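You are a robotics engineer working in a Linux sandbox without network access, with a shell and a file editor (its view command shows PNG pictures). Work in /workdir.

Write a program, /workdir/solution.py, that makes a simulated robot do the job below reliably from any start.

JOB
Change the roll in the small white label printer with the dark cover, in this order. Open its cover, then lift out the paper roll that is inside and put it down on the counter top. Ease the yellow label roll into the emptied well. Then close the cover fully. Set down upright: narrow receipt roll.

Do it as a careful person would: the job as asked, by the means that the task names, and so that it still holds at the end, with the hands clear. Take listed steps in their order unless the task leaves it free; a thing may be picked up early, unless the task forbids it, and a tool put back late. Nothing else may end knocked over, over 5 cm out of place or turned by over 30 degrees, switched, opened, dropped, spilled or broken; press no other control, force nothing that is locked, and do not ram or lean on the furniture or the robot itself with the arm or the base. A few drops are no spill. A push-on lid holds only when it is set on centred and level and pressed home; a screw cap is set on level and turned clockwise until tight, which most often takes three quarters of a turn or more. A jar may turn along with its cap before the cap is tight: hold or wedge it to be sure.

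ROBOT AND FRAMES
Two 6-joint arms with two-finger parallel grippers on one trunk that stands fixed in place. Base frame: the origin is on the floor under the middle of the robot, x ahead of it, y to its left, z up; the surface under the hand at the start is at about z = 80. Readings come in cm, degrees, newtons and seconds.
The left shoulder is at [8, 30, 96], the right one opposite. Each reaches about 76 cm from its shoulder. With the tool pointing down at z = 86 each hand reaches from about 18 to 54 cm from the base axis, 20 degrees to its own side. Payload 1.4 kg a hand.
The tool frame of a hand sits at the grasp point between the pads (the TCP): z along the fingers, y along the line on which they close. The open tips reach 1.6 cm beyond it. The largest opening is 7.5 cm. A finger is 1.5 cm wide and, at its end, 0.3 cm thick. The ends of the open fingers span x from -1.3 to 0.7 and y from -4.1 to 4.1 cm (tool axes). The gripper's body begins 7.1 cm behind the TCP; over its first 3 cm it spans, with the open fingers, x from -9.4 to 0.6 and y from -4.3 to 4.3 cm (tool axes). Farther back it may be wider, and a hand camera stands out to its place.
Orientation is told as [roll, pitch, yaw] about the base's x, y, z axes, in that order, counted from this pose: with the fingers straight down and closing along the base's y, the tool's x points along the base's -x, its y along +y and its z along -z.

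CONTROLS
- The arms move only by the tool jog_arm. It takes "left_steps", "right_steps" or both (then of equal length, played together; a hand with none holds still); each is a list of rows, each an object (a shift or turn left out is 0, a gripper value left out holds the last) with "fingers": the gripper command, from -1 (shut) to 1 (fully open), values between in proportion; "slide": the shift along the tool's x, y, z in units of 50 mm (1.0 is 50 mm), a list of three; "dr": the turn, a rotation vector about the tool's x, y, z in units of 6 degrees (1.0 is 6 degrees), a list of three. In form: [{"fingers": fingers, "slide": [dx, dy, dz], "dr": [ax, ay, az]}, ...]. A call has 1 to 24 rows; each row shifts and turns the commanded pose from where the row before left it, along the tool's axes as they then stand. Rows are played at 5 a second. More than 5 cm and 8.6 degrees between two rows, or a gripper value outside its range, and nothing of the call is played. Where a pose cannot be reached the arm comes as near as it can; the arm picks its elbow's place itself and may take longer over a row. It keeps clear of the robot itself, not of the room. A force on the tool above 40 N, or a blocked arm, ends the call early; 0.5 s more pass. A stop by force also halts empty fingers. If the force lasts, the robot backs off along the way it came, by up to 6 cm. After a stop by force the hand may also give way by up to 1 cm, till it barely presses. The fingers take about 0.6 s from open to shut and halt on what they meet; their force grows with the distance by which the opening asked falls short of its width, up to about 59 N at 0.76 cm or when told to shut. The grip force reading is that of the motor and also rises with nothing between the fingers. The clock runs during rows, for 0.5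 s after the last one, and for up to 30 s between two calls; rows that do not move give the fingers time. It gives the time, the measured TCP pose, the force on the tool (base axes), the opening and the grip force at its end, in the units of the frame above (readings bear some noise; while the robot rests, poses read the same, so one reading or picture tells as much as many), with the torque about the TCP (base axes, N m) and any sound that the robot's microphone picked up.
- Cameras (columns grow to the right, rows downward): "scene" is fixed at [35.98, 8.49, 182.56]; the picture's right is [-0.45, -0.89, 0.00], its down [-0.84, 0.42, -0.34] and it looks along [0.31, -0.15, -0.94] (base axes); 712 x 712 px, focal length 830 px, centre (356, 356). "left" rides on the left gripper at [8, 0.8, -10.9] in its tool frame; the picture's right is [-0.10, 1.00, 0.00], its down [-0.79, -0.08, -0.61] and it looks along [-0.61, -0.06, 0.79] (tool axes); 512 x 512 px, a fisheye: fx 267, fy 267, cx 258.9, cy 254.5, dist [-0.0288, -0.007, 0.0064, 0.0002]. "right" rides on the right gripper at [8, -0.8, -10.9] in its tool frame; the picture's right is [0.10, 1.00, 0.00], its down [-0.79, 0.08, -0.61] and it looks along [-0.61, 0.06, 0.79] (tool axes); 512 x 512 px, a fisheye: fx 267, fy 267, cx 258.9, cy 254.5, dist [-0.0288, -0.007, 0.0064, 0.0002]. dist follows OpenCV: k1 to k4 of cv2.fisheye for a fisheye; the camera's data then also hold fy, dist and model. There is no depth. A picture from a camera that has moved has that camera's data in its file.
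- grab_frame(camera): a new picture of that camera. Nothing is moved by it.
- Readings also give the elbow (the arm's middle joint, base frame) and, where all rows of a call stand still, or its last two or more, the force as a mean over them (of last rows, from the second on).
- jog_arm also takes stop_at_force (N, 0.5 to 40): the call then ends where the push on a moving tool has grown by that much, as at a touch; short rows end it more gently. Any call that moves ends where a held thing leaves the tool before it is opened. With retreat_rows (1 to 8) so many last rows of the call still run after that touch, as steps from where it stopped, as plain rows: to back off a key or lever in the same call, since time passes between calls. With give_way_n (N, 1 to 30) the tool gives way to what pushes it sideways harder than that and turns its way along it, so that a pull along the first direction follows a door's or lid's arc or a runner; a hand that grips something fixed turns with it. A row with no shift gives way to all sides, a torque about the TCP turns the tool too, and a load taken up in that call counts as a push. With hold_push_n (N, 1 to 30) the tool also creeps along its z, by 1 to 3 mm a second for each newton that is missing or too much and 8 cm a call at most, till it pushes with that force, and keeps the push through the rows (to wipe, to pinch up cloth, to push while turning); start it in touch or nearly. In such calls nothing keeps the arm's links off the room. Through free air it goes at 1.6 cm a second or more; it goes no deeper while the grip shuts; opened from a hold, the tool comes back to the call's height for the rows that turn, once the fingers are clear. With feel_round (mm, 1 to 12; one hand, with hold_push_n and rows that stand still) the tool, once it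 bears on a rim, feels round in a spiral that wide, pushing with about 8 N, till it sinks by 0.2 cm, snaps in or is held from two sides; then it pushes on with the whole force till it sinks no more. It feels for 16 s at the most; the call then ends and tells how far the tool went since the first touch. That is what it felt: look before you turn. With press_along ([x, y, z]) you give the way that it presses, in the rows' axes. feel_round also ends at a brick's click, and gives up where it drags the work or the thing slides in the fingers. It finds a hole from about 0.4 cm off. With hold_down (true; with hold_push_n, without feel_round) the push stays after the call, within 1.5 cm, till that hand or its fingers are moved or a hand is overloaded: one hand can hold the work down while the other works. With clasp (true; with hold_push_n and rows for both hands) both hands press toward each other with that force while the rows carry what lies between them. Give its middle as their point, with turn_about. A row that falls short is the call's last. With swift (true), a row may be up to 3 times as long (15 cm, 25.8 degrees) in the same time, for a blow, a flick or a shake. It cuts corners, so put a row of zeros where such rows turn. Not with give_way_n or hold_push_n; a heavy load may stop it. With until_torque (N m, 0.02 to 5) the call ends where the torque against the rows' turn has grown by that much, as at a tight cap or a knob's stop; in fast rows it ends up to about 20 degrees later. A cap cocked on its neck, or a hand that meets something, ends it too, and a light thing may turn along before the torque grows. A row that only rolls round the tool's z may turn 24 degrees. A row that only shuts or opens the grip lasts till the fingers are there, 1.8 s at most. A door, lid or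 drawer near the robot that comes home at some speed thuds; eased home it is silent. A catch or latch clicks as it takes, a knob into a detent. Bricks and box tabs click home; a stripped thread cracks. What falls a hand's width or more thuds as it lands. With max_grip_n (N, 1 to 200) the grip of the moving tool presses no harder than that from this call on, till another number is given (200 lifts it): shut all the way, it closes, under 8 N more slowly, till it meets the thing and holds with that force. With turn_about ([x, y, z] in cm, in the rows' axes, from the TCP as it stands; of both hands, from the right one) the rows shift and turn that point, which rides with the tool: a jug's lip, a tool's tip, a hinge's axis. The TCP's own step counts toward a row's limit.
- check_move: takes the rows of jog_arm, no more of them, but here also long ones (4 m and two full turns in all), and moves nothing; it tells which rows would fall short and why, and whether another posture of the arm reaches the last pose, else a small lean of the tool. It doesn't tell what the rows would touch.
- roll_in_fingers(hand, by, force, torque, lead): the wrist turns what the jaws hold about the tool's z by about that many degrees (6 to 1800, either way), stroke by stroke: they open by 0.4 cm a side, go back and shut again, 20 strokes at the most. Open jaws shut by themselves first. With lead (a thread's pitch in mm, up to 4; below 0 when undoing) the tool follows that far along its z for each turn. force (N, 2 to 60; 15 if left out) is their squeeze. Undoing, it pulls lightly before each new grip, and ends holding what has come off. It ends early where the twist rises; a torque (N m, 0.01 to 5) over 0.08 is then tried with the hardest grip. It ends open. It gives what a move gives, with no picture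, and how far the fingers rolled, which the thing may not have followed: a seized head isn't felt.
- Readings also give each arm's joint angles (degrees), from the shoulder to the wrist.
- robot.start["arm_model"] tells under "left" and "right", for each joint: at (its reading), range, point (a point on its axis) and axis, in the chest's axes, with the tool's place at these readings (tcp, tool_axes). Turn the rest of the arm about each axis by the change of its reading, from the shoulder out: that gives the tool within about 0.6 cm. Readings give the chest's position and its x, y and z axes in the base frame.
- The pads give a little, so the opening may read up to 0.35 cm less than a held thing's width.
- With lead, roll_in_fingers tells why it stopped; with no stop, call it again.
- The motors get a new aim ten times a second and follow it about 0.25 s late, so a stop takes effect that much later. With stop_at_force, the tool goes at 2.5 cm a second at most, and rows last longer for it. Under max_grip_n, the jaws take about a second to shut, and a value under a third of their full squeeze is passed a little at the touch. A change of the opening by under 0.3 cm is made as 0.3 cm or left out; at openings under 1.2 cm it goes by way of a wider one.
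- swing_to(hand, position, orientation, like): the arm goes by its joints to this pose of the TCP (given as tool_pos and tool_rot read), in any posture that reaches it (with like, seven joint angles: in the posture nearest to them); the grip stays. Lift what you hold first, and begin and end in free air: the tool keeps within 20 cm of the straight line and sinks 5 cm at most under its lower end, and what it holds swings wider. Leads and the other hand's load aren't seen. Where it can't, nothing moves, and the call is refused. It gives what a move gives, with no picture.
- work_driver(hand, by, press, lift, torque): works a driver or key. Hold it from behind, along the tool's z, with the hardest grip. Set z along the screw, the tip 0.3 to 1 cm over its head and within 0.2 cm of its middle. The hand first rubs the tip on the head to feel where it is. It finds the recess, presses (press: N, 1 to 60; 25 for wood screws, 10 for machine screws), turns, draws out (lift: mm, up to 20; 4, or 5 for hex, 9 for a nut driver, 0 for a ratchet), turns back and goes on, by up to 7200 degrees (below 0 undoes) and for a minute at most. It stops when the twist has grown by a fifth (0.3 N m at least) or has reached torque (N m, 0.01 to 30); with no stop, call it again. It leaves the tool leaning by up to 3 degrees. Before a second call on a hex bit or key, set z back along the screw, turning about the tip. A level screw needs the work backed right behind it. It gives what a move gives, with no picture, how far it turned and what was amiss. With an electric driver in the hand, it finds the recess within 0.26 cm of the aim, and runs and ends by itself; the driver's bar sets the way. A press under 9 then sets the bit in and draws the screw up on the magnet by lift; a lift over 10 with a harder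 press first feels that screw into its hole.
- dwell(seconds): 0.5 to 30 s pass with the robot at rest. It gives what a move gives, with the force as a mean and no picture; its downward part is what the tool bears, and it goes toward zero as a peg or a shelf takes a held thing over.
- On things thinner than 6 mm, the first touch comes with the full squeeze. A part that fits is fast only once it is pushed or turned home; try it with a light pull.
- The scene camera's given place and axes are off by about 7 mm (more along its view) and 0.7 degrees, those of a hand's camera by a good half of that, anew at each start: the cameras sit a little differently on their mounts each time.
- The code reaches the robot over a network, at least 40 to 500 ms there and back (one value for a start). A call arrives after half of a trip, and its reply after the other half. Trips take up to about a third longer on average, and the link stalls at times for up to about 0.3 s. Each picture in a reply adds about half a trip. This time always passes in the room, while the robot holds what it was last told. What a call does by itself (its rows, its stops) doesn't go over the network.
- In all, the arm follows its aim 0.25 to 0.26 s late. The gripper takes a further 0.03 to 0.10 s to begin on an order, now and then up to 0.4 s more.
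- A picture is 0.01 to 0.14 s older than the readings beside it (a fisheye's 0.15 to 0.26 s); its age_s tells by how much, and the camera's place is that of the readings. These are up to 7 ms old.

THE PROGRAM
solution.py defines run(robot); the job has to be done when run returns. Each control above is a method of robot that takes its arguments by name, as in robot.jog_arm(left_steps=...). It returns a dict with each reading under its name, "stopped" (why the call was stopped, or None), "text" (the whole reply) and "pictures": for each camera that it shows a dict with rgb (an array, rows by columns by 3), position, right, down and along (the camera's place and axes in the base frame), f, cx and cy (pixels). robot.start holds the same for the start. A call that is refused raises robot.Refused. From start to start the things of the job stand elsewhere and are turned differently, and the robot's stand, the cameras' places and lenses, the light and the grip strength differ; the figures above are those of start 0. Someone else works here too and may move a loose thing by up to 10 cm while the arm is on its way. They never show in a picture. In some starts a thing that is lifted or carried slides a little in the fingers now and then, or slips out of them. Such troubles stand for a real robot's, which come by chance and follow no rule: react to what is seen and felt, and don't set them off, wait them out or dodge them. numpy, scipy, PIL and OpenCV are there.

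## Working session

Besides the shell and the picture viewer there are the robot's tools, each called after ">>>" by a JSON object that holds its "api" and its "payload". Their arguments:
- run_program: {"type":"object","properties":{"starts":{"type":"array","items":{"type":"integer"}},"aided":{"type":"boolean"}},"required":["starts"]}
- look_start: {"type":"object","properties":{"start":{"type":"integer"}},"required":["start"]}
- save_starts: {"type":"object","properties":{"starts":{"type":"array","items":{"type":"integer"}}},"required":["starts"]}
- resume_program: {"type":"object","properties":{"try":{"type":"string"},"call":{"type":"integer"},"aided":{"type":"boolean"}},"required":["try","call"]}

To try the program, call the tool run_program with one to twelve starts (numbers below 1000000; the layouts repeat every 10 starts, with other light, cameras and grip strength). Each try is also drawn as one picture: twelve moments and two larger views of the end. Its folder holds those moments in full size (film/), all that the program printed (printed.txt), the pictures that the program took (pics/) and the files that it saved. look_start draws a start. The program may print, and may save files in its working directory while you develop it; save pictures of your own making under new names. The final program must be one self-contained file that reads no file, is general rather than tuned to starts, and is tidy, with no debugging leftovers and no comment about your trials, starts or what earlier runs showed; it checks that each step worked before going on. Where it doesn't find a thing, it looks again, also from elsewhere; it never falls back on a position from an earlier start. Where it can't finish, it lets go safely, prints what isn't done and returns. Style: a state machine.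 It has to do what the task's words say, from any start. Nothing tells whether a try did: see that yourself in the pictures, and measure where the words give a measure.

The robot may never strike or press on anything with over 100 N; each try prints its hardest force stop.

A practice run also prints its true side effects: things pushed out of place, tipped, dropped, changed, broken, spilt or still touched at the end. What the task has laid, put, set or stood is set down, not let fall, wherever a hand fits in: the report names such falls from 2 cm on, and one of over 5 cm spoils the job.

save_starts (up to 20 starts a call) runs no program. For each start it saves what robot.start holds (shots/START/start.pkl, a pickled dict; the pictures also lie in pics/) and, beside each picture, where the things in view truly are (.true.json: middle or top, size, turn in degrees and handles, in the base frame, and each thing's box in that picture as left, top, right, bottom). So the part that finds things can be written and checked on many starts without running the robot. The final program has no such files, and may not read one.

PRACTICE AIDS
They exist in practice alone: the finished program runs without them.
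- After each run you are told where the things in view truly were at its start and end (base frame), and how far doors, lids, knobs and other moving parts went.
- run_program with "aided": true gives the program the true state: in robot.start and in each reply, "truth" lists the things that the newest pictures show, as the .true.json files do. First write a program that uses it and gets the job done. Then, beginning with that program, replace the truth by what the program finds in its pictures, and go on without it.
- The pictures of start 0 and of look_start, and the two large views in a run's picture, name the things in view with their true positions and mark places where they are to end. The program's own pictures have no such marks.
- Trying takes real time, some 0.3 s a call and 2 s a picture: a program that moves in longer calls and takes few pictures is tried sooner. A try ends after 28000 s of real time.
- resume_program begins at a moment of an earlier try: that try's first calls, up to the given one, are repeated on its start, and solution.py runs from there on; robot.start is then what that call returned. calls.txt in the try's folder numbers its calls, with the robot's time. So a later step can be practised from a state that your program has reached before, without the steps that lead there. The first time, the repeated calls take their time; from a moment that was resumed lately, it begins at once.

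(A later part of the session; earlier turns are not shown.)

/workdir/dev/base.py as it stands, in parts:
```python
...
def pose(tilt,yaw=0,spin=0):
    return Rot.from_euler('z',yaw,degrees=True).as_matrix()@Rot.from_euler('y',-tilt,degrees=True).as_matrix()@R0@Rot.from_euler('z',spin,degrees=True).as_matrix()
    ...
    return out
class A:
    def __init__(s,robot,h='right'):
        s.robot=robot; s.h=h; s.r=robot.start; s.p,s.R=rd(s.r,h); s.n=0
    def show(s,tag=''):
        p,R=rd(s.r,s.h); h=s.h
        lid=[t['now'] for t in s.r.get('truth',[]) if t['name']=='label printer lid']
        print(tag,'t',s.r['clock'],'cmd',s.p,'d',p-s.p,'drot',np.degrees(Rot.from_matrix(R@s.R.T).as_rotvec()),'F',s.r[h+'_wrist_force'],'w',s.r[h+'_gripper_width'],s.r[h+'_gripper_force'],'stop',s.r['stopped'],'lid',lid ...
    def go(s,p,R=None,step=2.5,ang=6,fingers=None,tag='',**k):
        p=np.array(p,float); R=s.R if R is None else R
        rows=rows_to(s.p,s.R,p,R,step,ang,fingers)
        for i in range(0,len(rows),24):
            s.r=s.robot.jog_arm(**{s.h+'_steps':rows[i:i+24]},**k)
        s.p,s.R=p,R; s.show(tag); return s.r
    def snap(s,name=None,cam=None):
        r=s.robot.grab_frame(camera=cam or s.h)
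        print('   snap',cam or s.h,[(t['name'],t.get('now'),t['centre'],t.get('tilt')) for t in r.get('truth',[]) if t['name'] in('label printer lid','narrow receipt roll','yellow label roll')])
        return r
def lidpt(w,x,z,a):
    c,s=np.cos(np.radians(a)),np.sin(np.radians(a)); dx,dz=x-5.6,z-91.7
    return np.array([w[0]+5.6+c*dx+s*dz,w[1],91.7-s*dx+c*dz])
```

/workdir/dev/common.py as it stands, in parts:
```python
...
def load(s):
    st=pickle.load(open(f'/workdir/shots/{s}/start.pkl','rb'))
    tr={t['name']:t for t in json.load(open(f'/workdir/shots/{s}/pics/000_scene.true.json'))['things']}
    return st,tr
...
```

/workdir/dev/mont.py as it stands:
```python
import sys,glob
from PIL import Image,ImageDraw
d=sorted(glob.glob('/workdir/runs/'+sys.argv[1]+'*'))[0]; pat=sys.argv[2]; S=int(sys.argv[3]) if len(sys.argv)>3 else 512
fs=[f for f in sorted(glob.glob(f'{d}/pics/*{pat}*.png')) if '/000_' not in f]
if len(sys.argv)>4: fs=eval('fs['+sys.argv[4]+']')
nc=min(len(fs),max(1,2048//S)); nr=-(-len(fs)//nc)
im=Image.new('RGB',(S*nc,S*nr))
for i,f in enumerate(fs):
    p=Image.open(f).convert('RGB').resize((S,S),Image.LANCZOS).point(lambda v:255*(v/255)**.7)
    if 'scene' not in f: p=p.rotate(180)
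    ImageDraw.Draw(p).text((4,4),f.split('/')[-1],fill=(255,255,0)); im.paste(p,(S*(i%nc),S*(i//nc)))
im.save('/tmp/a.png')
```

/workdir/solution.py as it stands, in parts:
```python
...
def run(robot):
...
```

View /tmp/a.png

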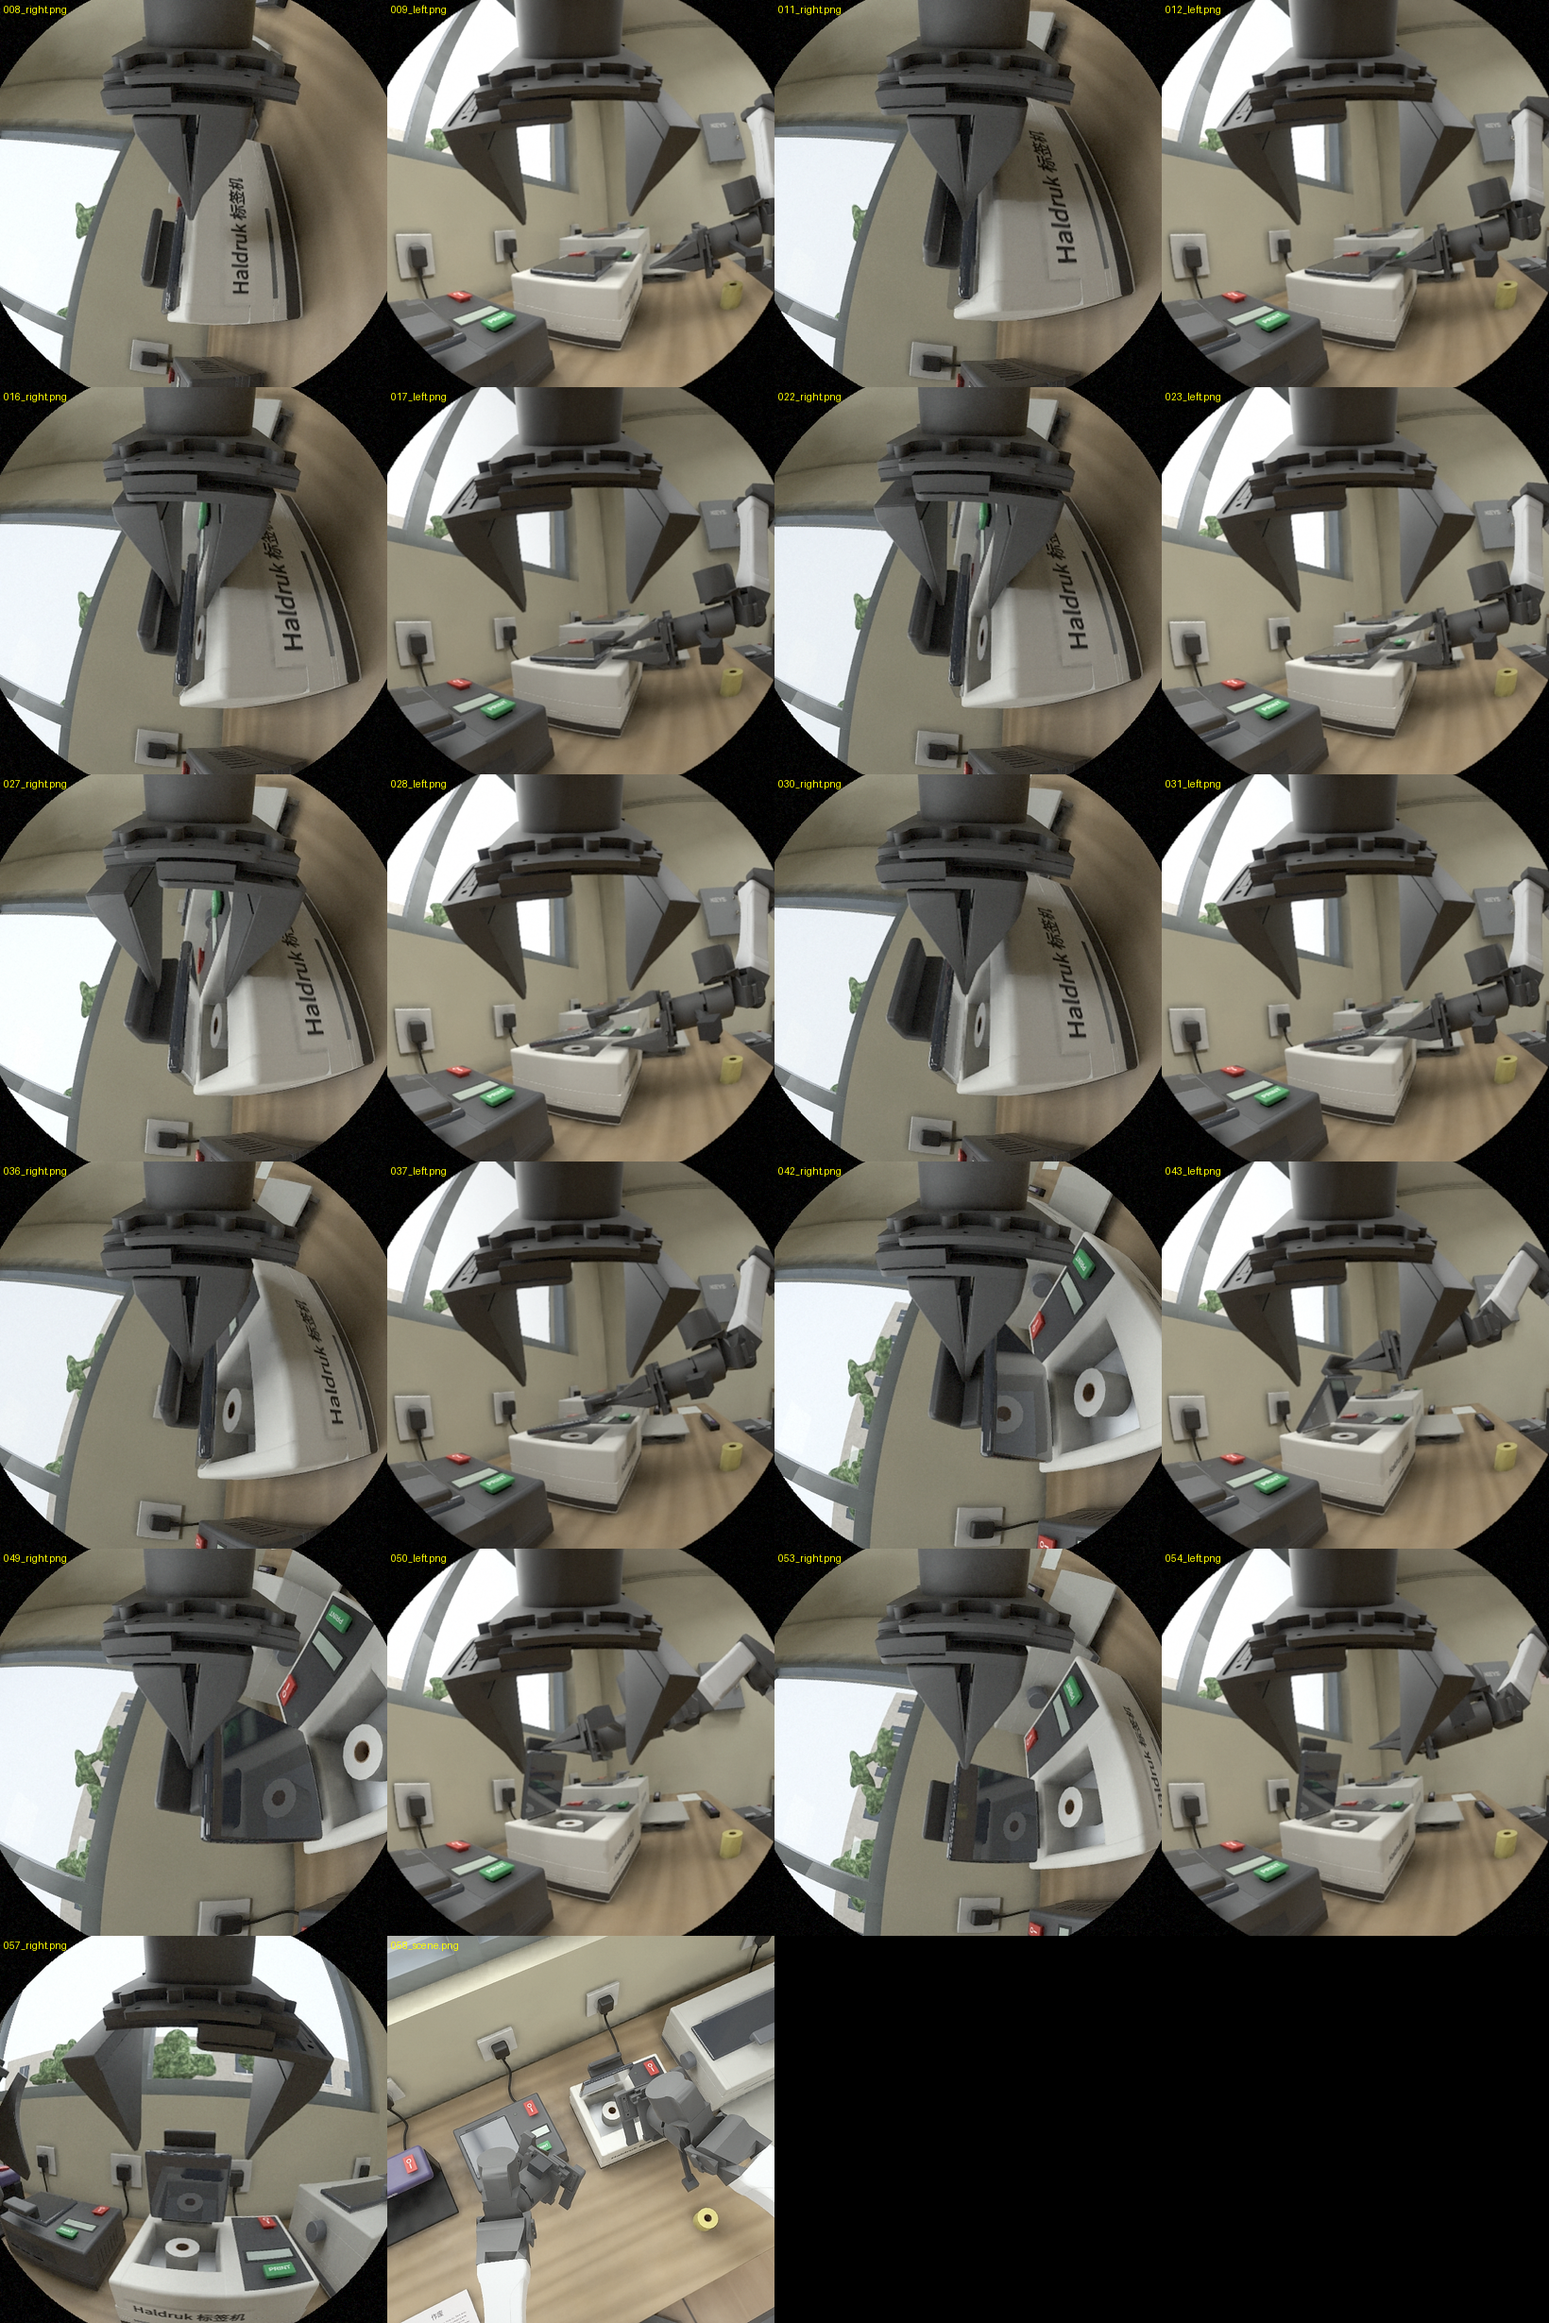

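```bash
cd /workdir; tail -8 runs/004_start0/calls.txt | cut -c1-200; python - <<'E'
import pickle,json
st=pickle.load(open('shots/0/start.pkl','rb'))
print(st.keys()); print(json.dumps(st['arm_model']['right']))
E
cat tools_sum.py | head -20; ls pics | head
```

```text
41 54.1 s grab_frame
42 54.7 s grab_frame
43 56.7 s jog_arm
44 57.2 s grab_frame
45 57.9 s grab_frame
46 62.2 s jog_arm
47 62.7 s grab_frame
48 63.3 s grab_frame
dict_keys(['stopped', 'text', 'clock', 'left_tool_pos', 'left_tool_rot', 'left_wrist_force', 'left_moment', 'left_gripper_width', 'left_gripper_force', 'left_joint angles', 'left_elbow', 'right_tool_pos', 'right_tool_rot', 'right_wrist_force', 'right_moment', 'right_gripper_width', 'right_gripper_force', 'right_joint angles', 'right_elbow', 'chest position', 'chest axes', 'pictures', 'arm_model'])
{"at": [-0.29, 26.78, 0.0, 93.23, 59.73, 90.4, -0.29], "range": [[-148.0, 173.0], [-88.0, 118.0], [0.0, 0.0], [2.0, 175.0], [-88.0, 88.0], [2.0, 178.0], [-118.0, 118.0]], "point": [[6.0, -30.0, -4.09], [8.0, -30.01, 0.0], [8.0, -30.01, 0.0], [19.89, -30.07, 23.57], [44.11, -30.19, 16.51], [48.09, -30.21, 9.13], [44.16, -30.22, 5.58]], "axis": [[0.0, 0.0, 1.0], [0.005, 1.0, 0.0], [0.0, 0.0, 0.0], [0.005, 1.0, 0.0], [0.005, 1.0, 0.0], [-1.0, 0.005, -0.0045], [0.0045, -0.0069, -1.0]], "slides": [false, false, false, false, false, false, false], "tcp": [39.82, -30.31, -7.54], "tool_axes": [[-1.0, 0.0, -0.0045], [0.0, 1.0, -0.0069], [0.0045, -0.0069, -1.0]]}
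import json,pickle,sys
from PIL import Image
for s in range(20):
    d=json.load(open(f'shots/{s}/pics/000_scene.true.json'))
    st=pickle.load(open(f'shots/{s}/start.pkl','rb'))
    print('==',s,'L',st['left_tool_pos'],'R',st['right_tool_pos'],'chest',st['chest position'], 'cam',st['pictures']['scene']['position'],st['pictures']['scene']['f'])
    for t in d['things']:
        if any(k in t['name'] for k in ['label printer','roll','counter top']) and 'key' not in t['name'] and 'switch' not in t['name']:
            print('  ',{k:v for k,v in t.items() if k not in('moves',)})
```

```bash
cd /workdir; python - <<'E'
s=open('dev/base.py').read()
s=s.replace("        s.p,s.R=p,R; s.show(tag); return s.r","        s.p,s.R=p,R; s.show(tag); LOG.append(('go',s.h,tag,p,R,{k:v for k,v in s.r.items() if k!='pictures'})); return s.r")
s=s.replace("        print('   snap'","        LOG.append(('snap',cam or s.h,name,{k:v for k,v in s.r.items() if k!='pictures'},r))\n        print('   snap'")
s=s.replace("class A:","LOG=[]\nimport builtins\nOUT=open('out.txt','w')\ndef print(*a): builtins.print(*a,file=OUT,flush=True)\ndef run(robot):\n    try: main(robot)\n    finally: pickle.dump(LOG,open('log.pkl','wb'))\nclass A:")
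open('dev/base.py','w').write(s)
E
cat > dev/e4.py <<'E'
def main(robot):
    a=A(robot); b=A(robot,'left')
    T={t['name']:t for t in robot.start['truth']}
    w=np.array(T['narrow receipt roll']['centre']); y=np.array([38.4,-23.1,82.2])
    F=lambda x:x/3.75-1
    R=pose(50,3)
    def both(n): a.snap(n); a.snap(n,cam='left')
    a.go([w[0]-2,w[1],100],R,fingers=F(5.7)); both('pre')
    a.go([w[0],w[1],95],R); a.snap('pre2')
    a.go([w[0]+.2,w[1],89],R,step=1); both('in')
    a.go(a.p,fingers=-1,max_grip_n=15); a.go(a.p); both('grip')
    a.go(a.p+[0,0,8],step=1.5); both('lift')
    a.go([46,-10,97],pose(50,10)); a.snap('carry')
    a.go([46,-10,86]); a.snap('low')
    for z in (84,83.5,83,82.5):
        a.go([46,-10,z],step=.5,tag='down')
    a.snap('down'); a.snap(cam='scene')
    a.go(a.p,fingers=1); a.snap('rel')
    a.go(a.p+[-2,0,7]); a.snap('above')
    R=pose(50,10)
    a.go(y+[-3,0,10],R); a.snap('y1')
    a.go(y+[-2,0,4],R); a.snap('y2')
    a.go(y+[.2,0,.8],R,step=1); a.snap('y3')
    a.go(a.p,fingers=-1,max_grip_n=15); a.go(a.p); a.snap('ygrip')
    a.go(a.p+[0,0,8]); a.snap('ylift')
    a.go([w[0]-14,w[1],100],pose(50,3)); a.snap('ycarry')
    a.go([w[0]-3,w[1],99]); both('yabove')
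    a.go([w[0],w[1],96]); a.snap('yabove2')
    for z in (91,89.5,89,88.5):
        a.go([w[0],w[1],z],step=.7,tag='down')
    both('yin')
    a.go(a.p,fingers=F(5.7)); a.go(a.p)
    a.go(a.p+[-1,0,8],step=1); a.snap('yout')
    a.go([w[0]-8,w[1],106],pose(55),fingers=-1); both('open')
E
cat dev/base.py dev/e4.py > solution.py
```

```text
(no output)
```

>>> {"api": "resume_program", "payload": {"try": "004_start0", "call": 46, "aided": true}}

```text
start 0: the program ran to its end; ended at 139 s after 60 calls; force stops 0; side effects: none; picture: runs/007_start0/film.png
truly, at the start (base frame, cm): label printer lid middle [65.6, -15.6, 92.2], turned to -0.0 degrees (shut 0.0, open 79.0); narrow receipt roll middle [67.0, -15.6, 88.2], turned 90.0 degrees; sales counter top top [59.5, 25.0, 80.0], turned -90.0 degrees; yellow label roll middle [38.4, -23.1, 82.2], turned -30.0 degrees; label printer well top [67.0, -15.6, 86.0], turned -90.0 degrees; bundle of void invoices middle [38.5, 37.0, 80.3], turned -90.0 degrees; label printer print key middle [60.8, -26.4, 91.7], slid to -0.0 (shut 0.0, open 0.4); label printer middle [67.0, -20.0, 85.5], turned -90.0 degrees; fresh ribbon cassette middle [35.5, -59.0, 81.4], turned -90.0 degrees; label printer power switch middle [72.5, -27.9, 91.5], turned to -7.0 degrees (shut -7.0, open 7.0); banknote counter start key middle [64.3, 52.6, 95.7], slid to -0.0 (shut 0.0, open 0.4); wad of banknotes middle [37.5, 63.0, 80.5], turned -90.0 degrees; uv note checker power switch middle [74.7, 28.0, 94.5], turned to -7.0 degrees (shut -7.0, open 7.0); uv note checker middle [71.8, 35.0, 87.0], turned -90.0 degrees; receipt printer lid middle [71.1, 11.9, 90.2], turned to -0.0 degrees (shut 0.0, open 79.0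); dot matrix invoice printer lid middle [70.8, -52.8, 95.0], turned to -0.0 degrees (shut 0.0, open 79.0)
truly, at the end (base frame, cm): label printer lid middle [72.4, -15.3, 98.6], turned to 77.5 degrees (shut 0.0, open 79.0); narrow receipt roll middle [46.1, -10.3, 82.2], turned 93.0 degrees; sales counter top top [59.5, 25.0, 80.0], turned -90.0 degrees; yellow label roll middle [68.3, -15.1, 88.2], turned -35.0 degrees; label printer well top [67.9, -15.1, 86.0], turned -93.0 degrees; receipt printer print key middle [67.3, 2.1, 89.7], slid to -0.0 (shut 0.0, open 0.4); label printer print key middle [61.1, -25.6, 91.8], slid to -0.0 (shut 0.0, open 0.4); receipt printer lid middle [71.1, 11.9, 90.2], turned to -0.0 degrees (shut 0.0, open 79.0); label printer middle [67.6, -19.5, 85.5], turned -93.0 degrees; receipt printer power switch middle [77.0, 0.6, 89.5], turned to -7.0 degrees (shut -7.0, open 7.0); label printer power switch middle [72.7, -27.7, 91.5], turned to -7.0 degrees (shut -7.0, open 7.0); receipt printer middle [72.5, 8.0, 84.5], turned -90.0 degrees; uv note checker power switch middle [74.7, 28.0, 94.5], turned to -7.0 degrees (shut -7.0, open 7.0); label printer cord middle [84.8, -26.4, 83.6]; receipt printer plug middle [92.6, 1.0, 93.0], turned -90.0 degrees; receipt printer cord middle [88.0, 1.4, 82.8]
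truly, parts that move: label printer lid turns from 0 (shut) to 79 (open) degrees: -0 at the start, -0 to 77.6 on the way, 77.5 at the end; label printer print key slides from 0 (shut) to 4 (open) mm: -0 at the start, -0 to -0 on the way, -0 at the end; label printer power switch turns from -7 (shut) to 7 (open) degrees: -7 at the start, -7 to -7 on the way, -7 at the end; banknote counter start key slides from 0 (shut) to 4 (open) mm: -0 at the start, -0 to -0 on the way, -0 at the end; uv note checker power switch turns from -7 (shut) to 7 (open) degrees: -7 at the start, -7 to -7 on the way, -7 at the end; receipt printer lid turns from 0 (shut) to 79 (open) degrees: -0 at the start, -0 to -0 on the way, -0 at the end; dot matrix invoice printer lid turns from 0 (shut) to 79 (open) degrees: -0 at the start, -0 to -0 on the way, -0 at the end; receipt printer print key slides from 0 (shut) to 4 (open) mm: -0 at the start, -0 to -0 on the way, -0 at the end
```

```bash
cd /workdir; python dev/mont.py 007_start0 '' 340 ; grep -v snap runs/007_start0/out.txt | cut -c1-200; grep snap runs/007_start0/out.txt | sed 's/label printer lid//; s/narrow receipt roll/W/; s/yellow label roll/Y/; s/None, //g' | cut -c1-150 | uniq; tail -3 runs/007_start0/calls.txt
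```

```text
 t 64.0 cmd [ 65.9 -15.1 100. ] d [-0.12  0.15  0.22] drot [-0.37 -0.32 -0.26] F [-12.7, -4.0, -4.5] w 5.67 0.0 stop None lid [77.4] []
 t 67.1 cmd [ 67.9 -15.1  95. ] d [-0.05  0.09  0.09] drot [-0.91  0.14 -0.07] F [-4.7, -0.5, -0.2] w 5.67 0.0 stop None lid [77.4] []
 t 70.1 cmd [ 68.1 -15.1  89. ] d [0.24 0.17 0.73] drot [-0.51 -1.13  0.01] F [7.0, 2.1, 3.4] w 5.67 0.1 stop None lid [77.5] []
 t 73.5 cmd [ 68.1 -15.1  89. ] d [0.06 0.08 0.34] drot [-0.55 -0.53  0.01] F [-1.1, 0.3, 1.5] w 4.3 16.8 stop None lid [77.4] []
 t 74.7 cmd [ 68.1 -15.1  89. ] d [0.06 0.08 0.34] drot [-0.55 -0.53  0.01] F [-1.9, 0.4, 0.8] w 4.3 16.6 stop None lid [77.4] []
 t 78.2 cmd [ 68.1 -15.1  97. ] d [-0.1  -0.02 -0.3 ] drot [-0.88  0.55  0.01] F [-9.4, -2.0, -4.0] w 4.3 16.4 stop None lid [77.5] []
 t 82.5 cmd [ 46. -10.  97.] d [-0.37 -0.17 -0.99] drot [-1.27  1.79  0.34] F [5.9, 2.0, 1.1] w 4.3 16.2 stop None lid [77.5] []
 t 85.0 cmd [ 46. -10.  86.] d [-0.37 -0.19 -0.08] drot [-0.59  0.7   0.27] F [0.5, 0.9, 2.1] w 4.3 15.9 stop None lid [77.5] []
down t 87.5 cmd [ 46. -10.  84.] d [-0.31 -0.15 -0.1 ] drot [-0.67  0.79  0.19] F [0.6, 0.5, 1.2] w 4.3 16.4 stop None lid [77.5] []
down t 88.6 cmd [ 46.  -10.   83.5] d [-0.27 -0.14 -0.12] drot [-0.65  0.69  0.19] F [-0.6, 0.2, 2.0] w 4.3 16.5 stop None lid [77.5] []
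down t 89.7 cmd [ 46. -10.  83.] d [-0.01 -0.01  0.23] drot [-0.27  0.05  0.09] F [-1.0, 0.0, 2.0] w 4.3 15.8 stop None lid [77.5] []
down t 90.8 cmd [ 46.  -10.   82.5] d [0.27 0.16 0.75] drot [ 0.12 -0.69  0.1 ] F [0.0, 0.2, 3.7] w 4.3 15.7 stop None lid [77.5] []
 t 94.0 cmd [ 46.  -10.   82.5] d [0.28 0.23 0.8 ] drot [ 0.14 -0.79  0.1 ] F [0.5, -0.3, -0.3] w 7.49 0.0 stop None lid [77.5] []
 t 96.2 cmd [ 44.  -10.   89.5] d [-0.3  -0.56 -1.16] drot [-1.44  1.25  0.44] F [0.9, -0.4, -4.0] w 7.49 0.0 stop None lid [77.5] []
 t 99.2 cmd [ 35.4 -23.1  92.2] d [0.1  0.02 0.07] drot [-0.9  -0.07 -0.07] F [2.8, 2.8, 0.2] w 7.49 0.1 stop None lid [77.5] []
 t 101.4 cmd [ 36.4 -23.1  86.2] d [-0.09 -0.15  0.16] drot [-0.84 -0.05 -0.1 ] F [0.3, 0.8, 3.5] w 7.49 0.0 stop None lid [77.5] []
 t 103.8 cmd [ 38.6 -23.1  83. ] d [-0.56 -0.28 -0.09] drot [-1.08  0.82 -0.06] F [-3.0, 0.7, 2.1] w 7.49 0.0 stop None lid [77.5] []
 t 107.8 cmd [ 38.6 -23.1  83. ] d [-0.44 -0.26 -0.08] drot [-0.84  0.96  0.14] F [-0.5, 1.0, 1.1] w 4.3 16.6 stop None lid [77.5] []
 t 109.0 cmd [ 38.6 -23.1  83. ] d [-0.44 -0.27 -0.08] drot [-0.84  0.96  0.14] F [-1.9, 0.2, 1.3] w 4.3 16.1 stop None lid [77.5] []
 t 111.4 cmd [ 38.6 -23.1  91. ] d [-0.35 -0.3  -0.7 ] drot [-1.03  1.64  0.07] F [0.8, -0.5, -2.9] w 4.3 16.9 stop None lid [77.5] []
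 t 114.7 cmd [ 53.9 -15.1 100. ] d [-0.28 -0.34 -0.48] drot [-1.02  0.73  0.56] F [-8.4, -3.8, -3.4] w 4.3 16.3 stop None lid [77.5] []
 t 117.2 cmd [ 64.9 -15.1  99. ] d [-0.36  0.   -0.16] drot [-0.93  0.34  0.03] F [-11.2, -3.5, -4.6] w 4.3 16.6 stop None lid [77.5] []
 t 120.0 cmd [ 67.9 -15.1  96. ] d [-0.34 -0.05 -0.14] drot [-0.93  0.34  0.03] F [-10.5, -2.6, -4.2] w 4.3 16.9 stop None lid [77.5] []
down t 123.2 cmd [ 67.9 -15.1  91. ] d [-0.36 -0.07 -0.84] drot [-1.26  1.32 -0.06] F [4.2, 1.3, 1.0] w 4.3 16.5 stop None lid [77.5] []
down t 124.7 cmd [ 67.9 -15.1  89.5] d [-0.34 -0.1  -0.45] drot [-1.11  1.03 -0.02] F [5.7, 1.4, 0.3] w 4.3 16.2 stop None lid [77.5] []
down t 125.8 cmd [ 67.9 -15.1  89. ] d [-0.21 -0.06 -0.03] drot [-1.01  0.54 -0.04] F [2.4, 1.3, 0.8] w 4.3 16.2 stop None lid [77.5] []
down t 127.0 cmd [ 67.9 -15.1  88.5] d [0.06 0.   0.49] drot [-0.75 -0.35 -0.02] F [3.3, 2.7, 1.9] w 4.3 16.5 stop None lid [77.5] []
 t 130.1 cmd [ 67.9 -15.1  88.5] d [0.1  0.39 0.8 ] drot [-0.65 -0.84  0.25] F [-0.5, 0.6, 1.7] w 5.46 0.1 stop None lid [77.5] []
 t 131.2 cmd [ 67.9 -15.1  88.5] d [0.1  0.39 0.81] drot [-0.65 -0.84  0.25] F [0.2, 1.4, 1.7] w 5.46 0.0 stop None lid [77.5] []
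 t 133.9 cmd [ 66.9 -15.1  96.5] d [-0.11  0.07 -1.67] drot [-1.26  1.22  0.33] F [-4.7, -1.9, -3.7] w 5.71 0.0 stop None lid [77.5] []
 t 137.2 cmd [ 59.9 -15.1 106. ] d [ 0.05  0.16 -0.94] drot [-1.06  0.99  0.13] F [-0.1, -0.8, -1.0] w 2.69 0.0 stop None lid [77.5] []
   snap right [('', 77.4, [72.4, -15.4, 98.6], None), ('W', [67.9, -15.1, 88.2], 0), ('Y', [38.4, -23.1, 82.2], 0)]
   snap left [('', 77.4, [72.4, -15.4, 98.6], None), ('W', [67.9, -15.1, 88.2], 0), ('Y', [38.4, -23.1, 82.2], 0)]
   snap right [('', 77.4, [72.4, -15.4, 98.6], None), ('W', [67.9, -15.1, 88.2], 0), ('Y', [38.4, -23.1, 82.2], 0)]
   snap right [('', 77.5, [72.4, -15.4, 98.6], None), ('W', [67.9, -15.1, 88.2], 0), ('Y', [38.4, -23.1, 82.2], 0)]
   snap left [('', 77.5, [72.4, -15.4, 98.6], None), ('W', [67.9, -15.1, 88.2], 0), ('Y', [38.4, -23.1, 82.2], 0)]
   snap right [('', 77.4, [72.4, -15.4, 98.6], None), ('W', [67.9, -15.1, 88.3], 0), ('Y', [38.4, -23.1, 82.2], 0)]
   snap left [('', 77.4, [72.4, -15.4, 98.6], None), ('W', [67.9, -15.1, 88.3], 0), ('Y', [38.4, -23.1, 82.2], 0)]
   snap right [('', 77.5, [72.4, -15.4, 98.6], None), ('W', [67.7, -15.1, 95.6], 1), ('Y', [38.4, -23.1, 82.2], 0)]
   snap left [('', 77.5, [72.4, -15.4, 98.6], None), ('W', [67.7, -15.1, 95.6], 1), ('Y', [38.4, -23.1, 82.2], 0)]
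   snap right [('', 77.5, [72.4, -15.4, 98.6], None), ('W', [45.4, -10.7, 94.9], 2), ('Y', [38.4, -23.1, 82.2], 0)]
   snap right [('', 77.5, [72.4, -15.4, 98.6], None), ('W', [45.4, -10.7, 84.9], 1), ('Y', [38.4, -23.1, 82.2], 0)]
   snap right [('', 77.5, [72.4, -15.4, 98.6], None), ('W', [46.1, -10.3, 82.3], 0), ('Y', [38.4, -23.1, 82.2], 0)]
   snap scene [('', 77.5, [72.4, -15.4, 98.6], None), ('W', [46.1, -10.3, 82.3], 0), ('Y', [38.4, -23.1, 82.2], 0)]
   snap right [('', 77.5, [72.4, -15.4, 98.6], None), ('W', [46.1, -10.3, 82.2], 0), ('Y', [38.4, -23.1, 82.2], 0)]
   snap right [('', 77.5, [72.4, -15.4, 98.6], None), ('W', [46.1, -10.3, 82.2], 0), ('Y', [38.4, -23.4, 82.3], 0)]
   snap right [('', 77.5, [72.4, -15.4, 98.6], None), ('W', [46.1, -10.3, 82.2], 0), ('Y', [38.5, -23.6, 89.5], 1)]
   snap right [('', 77.5, [72.4, -15.4, 98.6], None), ('W', [46.1, -10.3, 82.2], 0), ('Y', [53.9, -15.8, 98.8], 1)]
   snap right [('', 77.5, [72.4, -15.4, 98.6], None), ('W', [46.1, -10.3, 82.2], 0), ('Y', [64.8, -15.1, 98.2], 1)]
   snap left [('', 77.5, [72.4, -15.4, 98.6], None), ('W', [46.1, -10.3, 82.2], 0), ('Y', [64.8, -15.1, 98.2], 1)]
   snap right [('', 77.5, [72.4, -15.4, 98.6], None), ('W', [46.1, -10.3, 82.2], 0), ('Y', [67.9, -15.2, 95.1], 1)]
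   snap right [('', 77.5, [72.4, -15.4, 98.6], None), ('W', [46.1, -10.3, 82.2], 0), ('Y', [68.3, -15.1, 88.3], 1)]
   snap left [('', 77.5, [72.4, -15.4, 98.6], None), ('W', [46.1, -10.3, 82.2], 0), ('Y', [68.3, -15.1, 88.3], 1)]
   snap right [('', 77.5, [72.4, -15.3, 98.6], None), ('W', [46.1, -10.3, 82.2], 0), ('Y', [68.3, -15.1, 88.2], 0)]
   snap left [('', 77.5, [72.4, -15.3, 98.6], None), ('W', [46.1, -10.3, 82.2], 0), ('Y', [68.3, -15.1, 88.2], 0)]
104 137.2 s jog_arm
105 137.6 s grab_frame
106 138.3 s grab_frame
```

View /tmp/a.png

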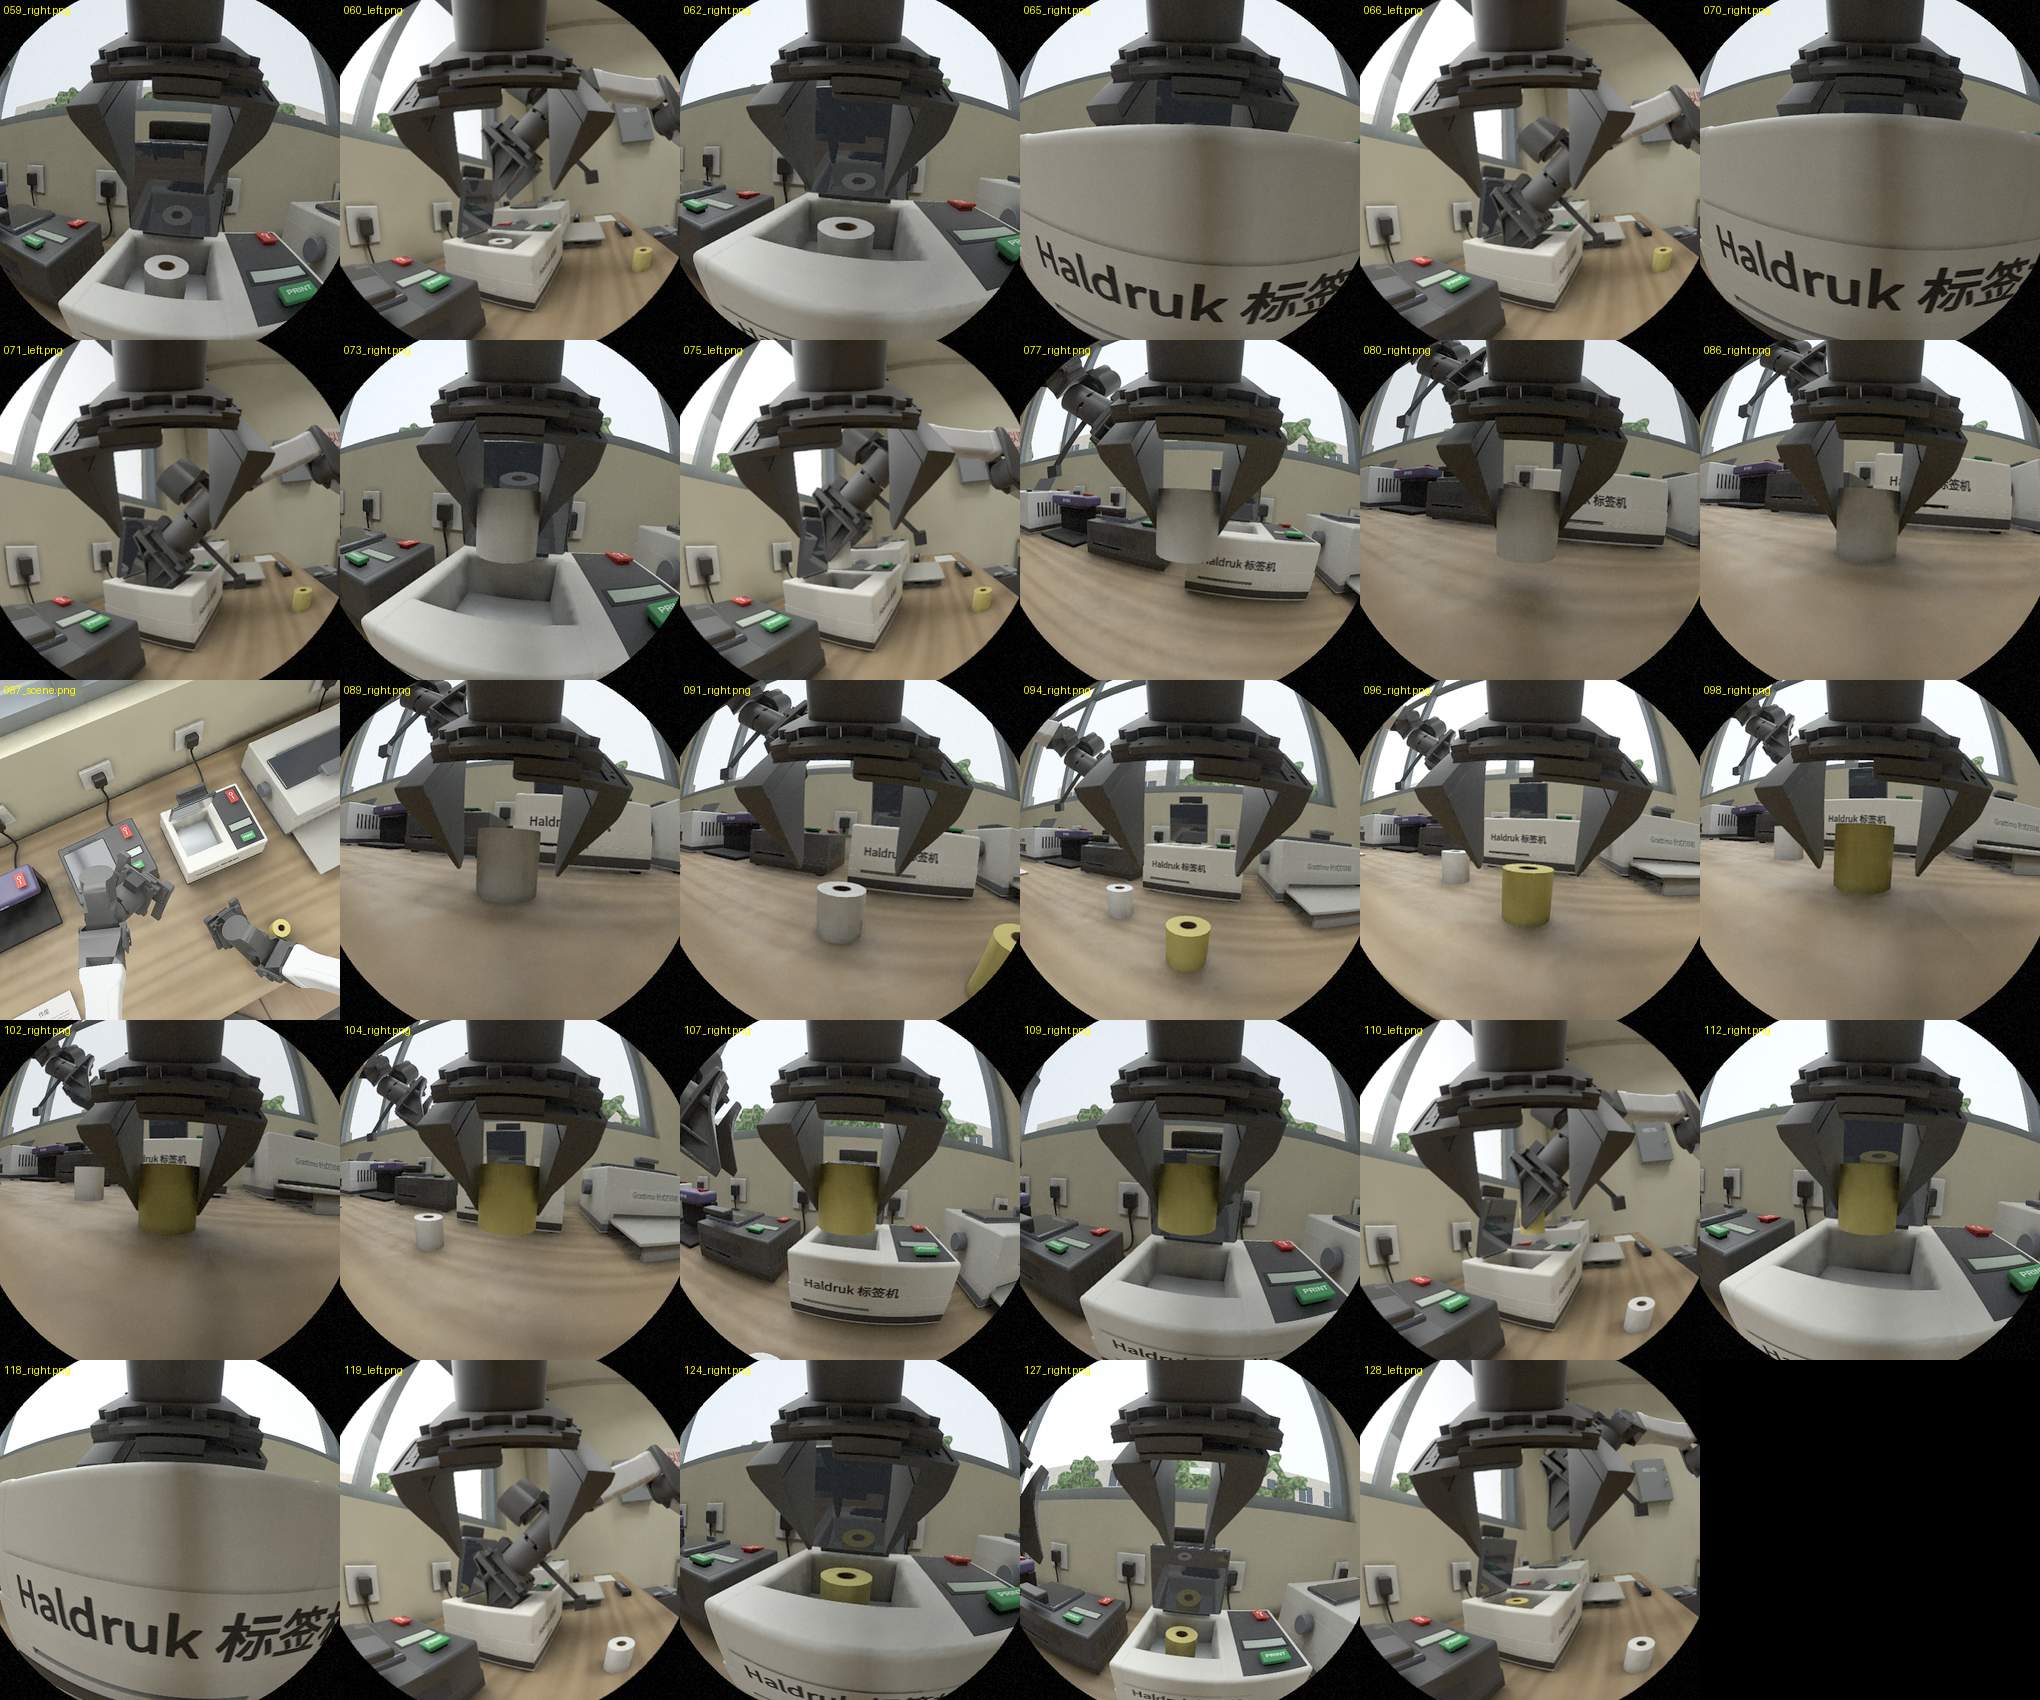

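```bash
cd /workdir; cat > dev/e5.py <<'E'
def main(robot):
    a=A(robot); b=A(robot,'left')
    w=np.array([67.9,-15.1,91])
    def both(n): a.snap(n); a.snap(n,cam='left')
    def at(ang,tilt,press):
        R=pose(tilt,3); c=lidpt(w,-8.3,94.5,ang)
        return c-R@np.array([0.7,0,0.])-[0,0,press],R
    a.go([w[0]-6,w[1],109],pose(88,3),fingers=-1); both('pre')
    a.go(*at(77.5,88,-2)); both('over')
    a.go(*at(77.5,88,0),step=.7,tag='touch')
    a.go(*at(77.5,88,2),step=.7,tag='press'); both('press')
    for ang,tilt in((73,88),(68,86),(60,82),(50,76),(40,72),(30,66),(20,60),(10,55),(5,50),(0,45)):
        a.go(*at(ang,tilt,1.5 if ang>50 else .7),step=1,tag=str(ang))
        if ang in(60,30,10,0): both(str(ang))
    R=pose(45,3); tip=lambda z: np.array([w[0]-6.3,w[1],z])-R@np.array([.7,0,1.6])
    a.go(tip(96.5),R)
    for d in (0,1,2,3,4,5):
        a.go(tip(94.5-d),R,step=.5,tag='d%d'%d)
        if d in(1,3,5): both('d')
    a.go(tip(99)); a.go(a.p+[-10,0,3]); both('end')
E
cat dev/base.py dev/e5.py > solution.py
```

```text
(no output)
```

>>> {"api": "resume_program", "payload": {"try": "007_start0", "call": 104, "aided": true}}

```text
start 0: the program ran to its end; ended at 187 s after 45 calls; force stops 0; side effects: none; picture: runs/008_start0/film.png
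truly, at the start (base frame, cm): label printer lid middle [65.6, -15.6, 92.2], turned to -0.0 degrees (shut 0.0, open 79.0); narrow receipt roll middle [67.0, -15.6, 88.2], turned 90.0 degrees; sales counter top top [59.5, 25.0, 80.0], turned -90.0 degrees; yellow label roll middle [38.4, -23.1, 82.2], turned -30.0 degrees; label printer well top [67.0, -15.6, 86.0], turned -90.0 degrees; bundle of void invoices middle [38.5, 37.0, 80.3], turned -90.0 degrees; label printer print key middle [60.8, -26.4, 91.7], slid to -0.0 (shut 0.0, open 0.4); label printer middle [67.0, -20.0, 85.5], turned -90.0 degrees; fresh ribbon cassette middle [35.5, -59.0, 81.4], turned -90.0 degrees; label printer power switch middle [72.5, -27.9, 91.5], turned to -7.0 degrees (shut -7.0, open 7.0); banknote counter start key middle [64.3, 52.6, 95.7], slid to -0.0 (shut 0.0, open 0.4); wad of banknotes middle [37.5, 63.0, 80.5], turned -90.0 degrees; uv note checker power switch middle [74.7, 28.0, 94.5], turned to -7.0 degrees (shut -7.0, open 7.0); uv note checker middle [71.8, 35.0, 87.0], turned -90.0 degrees; receipt printer lid middle [71.1, 11.9, 90.2], turned to -0.0 degrees (shut 0.0, open 79.0); dot matrix invoice printer lid middle [70.8, -52.8, 95.0], turned to -0.0 degrees (shut 0.0, open 79.0)
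truly, at the end (base frame, cm): label printer lid middle [72.1, -15.3, 98.6], turned to 74.9 degrees (shut 0.0, open 79.0); narrow receipt roll middle [46.1, -10.3, 82.2], turned 93.0 degrees; sales counter top top [59.5, 25.0, 80.0], turned -90.0 degrees; yellow label roll middle [68.3, -15.1, 88.2], turned -35.0 degrees; label printer well top [67.9, -15.1, 86.0], turned -93.0 degrees; receipt printer print key middle [67.3, 2.1, 89.7], slid to -0.0 (shut 0.0, open 0.4); label printer print key middle [61.1, -25.6, 91.8], slid to -0.0 (shut 0.0, open 0.4); receipt printer lid middle [71.1, 11.9, 90.2], turned to -0.0 degrees (shut 0.0, open 79.0); receipt printer power switch middle [77.0, 0.6, 89.5], turned to -7.0 degrees (shut -7.0, open 7.0); receipt printer middle [72.5, 8.0, 84.5], turned -90.0 degrees; label printer middle [67.6, -19.5, 85.5], turned -93.0 degrees; label printer power switch middle [72.7, -27.7, 91.5], turned to -7.0 degrees (shut -7.0, open 7.0); uv note checker power switch middle [74.7, 28.0, 94.5], turned to -7.0 degrees (shut -7.0, open 7.0); receipt printer plug middle [92.6, 1.0, 93.0], turned -90.0 degrees; receipt printer cord middle [88.0, 1.4, 82.8]; uv note checker middle [71.8, 35.0, 87.0], turned -90.0 degrees
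truly, parts that move: label printer lid turns from 0 (shut) to 79 (open) degrees: -0 at the start, -0 to 77.5 on the way, 74.9 at the end; label printer print key slides from 0 (shut) to 4 (open) mm: -0 at the start, -0 to -0 on the way, -0 at the end; label printer power switch turns from -7 (shut) to 7 (open) degrees: -7 at the start, -7 to -7 on the way, -7 at the end; banknote counter start key slides from 0 (shut) to 4 (open) mm: -0 at the start, -0 to -0 on the way, -0 at the end; uv note checker power switch turns from -7 (shut) to 7 (open) degrees: -7 at the start, -7 to -7 on the way, -7 at the end; receipt printer lid turns from 0 (shut) to 79 (open) degrees: -0 at the start, -0 to -0 on the way, -0 at the end; dot matrix invoice printer lid turns from 0 (shut) to 79 (open) degrees: -0 at the start, -0 to -0 on the way, -0 at the end; receipt printer print key slides from 0 (shut) to 4 (open) mm: -0 at the start, -0 to -0 on the way, -0 at the end
```

```bash
cd /workdir; python dev/mont.py 008_start0 '' 400 ':8' ; grep -v snap runs/008_start0/out.txt | cut -c1-200|head -12
```

```text
 t 139.3 cmd [ 61.9 -15.1 109. ] d [0.09 0.   0.08] drot [ 0.04  0.4  -0.1 ] F [5.0, 1.3, 1.0] w 0.03 0.0 stop None lid [77.5] []
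 t 142.7 cmd [ 73.25 -15.1  108.58] d [-0.32 -0.09  1.31] drot [ 0.61 -1.25 -0.21] F [-11.9, -2.0, -2.8] w 0.03 0.0 stop None lid [77.5] []
touch t 145.5 cmd [ 73.25 -15.1  106.58] d [-0.14 -0.01  1.77] drot [ 0.56 -1.22 -0.31] F [0.9, 1.2, 2.1] w 0.03 0.1 stop None lid [77.5] []
press t 147.0 cmd [ 73.25 -15.1  104.58] d [-0.18 -0.05  2.32] drot [ 0.8  -2.05 -0.31] F [4.1, 0.6, 3.9] w 0.03 0.1 stop None lid [77.5] []
73 t 149.7 cmd [ 72.14 -15.1  105.01] d [0.28 0.04 1.97] drot [ 1.12 -3.1  -0.02] F [8.4, 2.9, 1.5] w 0.03 0.0 stop None lid [76.8] []
68 t 151.0 cmd [ 70.94 -15.1  104.84] d [ 0.5  -0.    2.14] drot [ 1.23 -3.57  0.16] F [7.3, 2.1, 1.5] w 0.03 0.0 stop None lid [75.8] []
60 t 152.3 cmd [ 69.07 -15.09 104.33] d [ 0.26 -0.16  0.95] drot [ 0.29 -1.79 -0.01] F [4.5, 1.4, -0.1] w 0.03 0.0 stop None lid [75.0] []
50 t 155.2 cmd [ 66.88 -15.09 104.13] d [ 0.26 -0.23  0.04] drot [ 0.08 -0.6   0.09] F [6.6, 1.7, 0.6] w 0.03 0.1 stop None lid [75.0] []
40 t 156.8 cmd [ 64.87 -15.09 102.75] d [ 0.36 -0.23  0.25] drot [ 0.06 -0.6  -0.  ] F [5.1, 1.0, -2.1] w 0.03 0.0 stop None lid [75.0] []
30 t 158.3 cmd [ 63.15 -15.09 101.01] d [ 0.26 -0.06  0.12] drot [-0.02 -0.4  -0.09] F [4.3, 1.3, -1.0] w 0.03 0.0 stop None lid [75.0] []
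20 t 161.3 cmd [ 61.75 -15.08  98.99] d [ 0.06 -0.1   0.07] drot [-0.22 -0.51 -0.03] F [1.1, -0.8, -0.8] w 0.03 0.0 stop None lid [75.0] []
10 t 162.8 cmd [ 60.7  -15.08  96.74] d [ 0.1  -0.24  1.26] drot [ 0.18 -1.49 -0.43] F [-4.6, -1.2, -0.2] w 0.03 0.1 stop None lid [75.0] []
```

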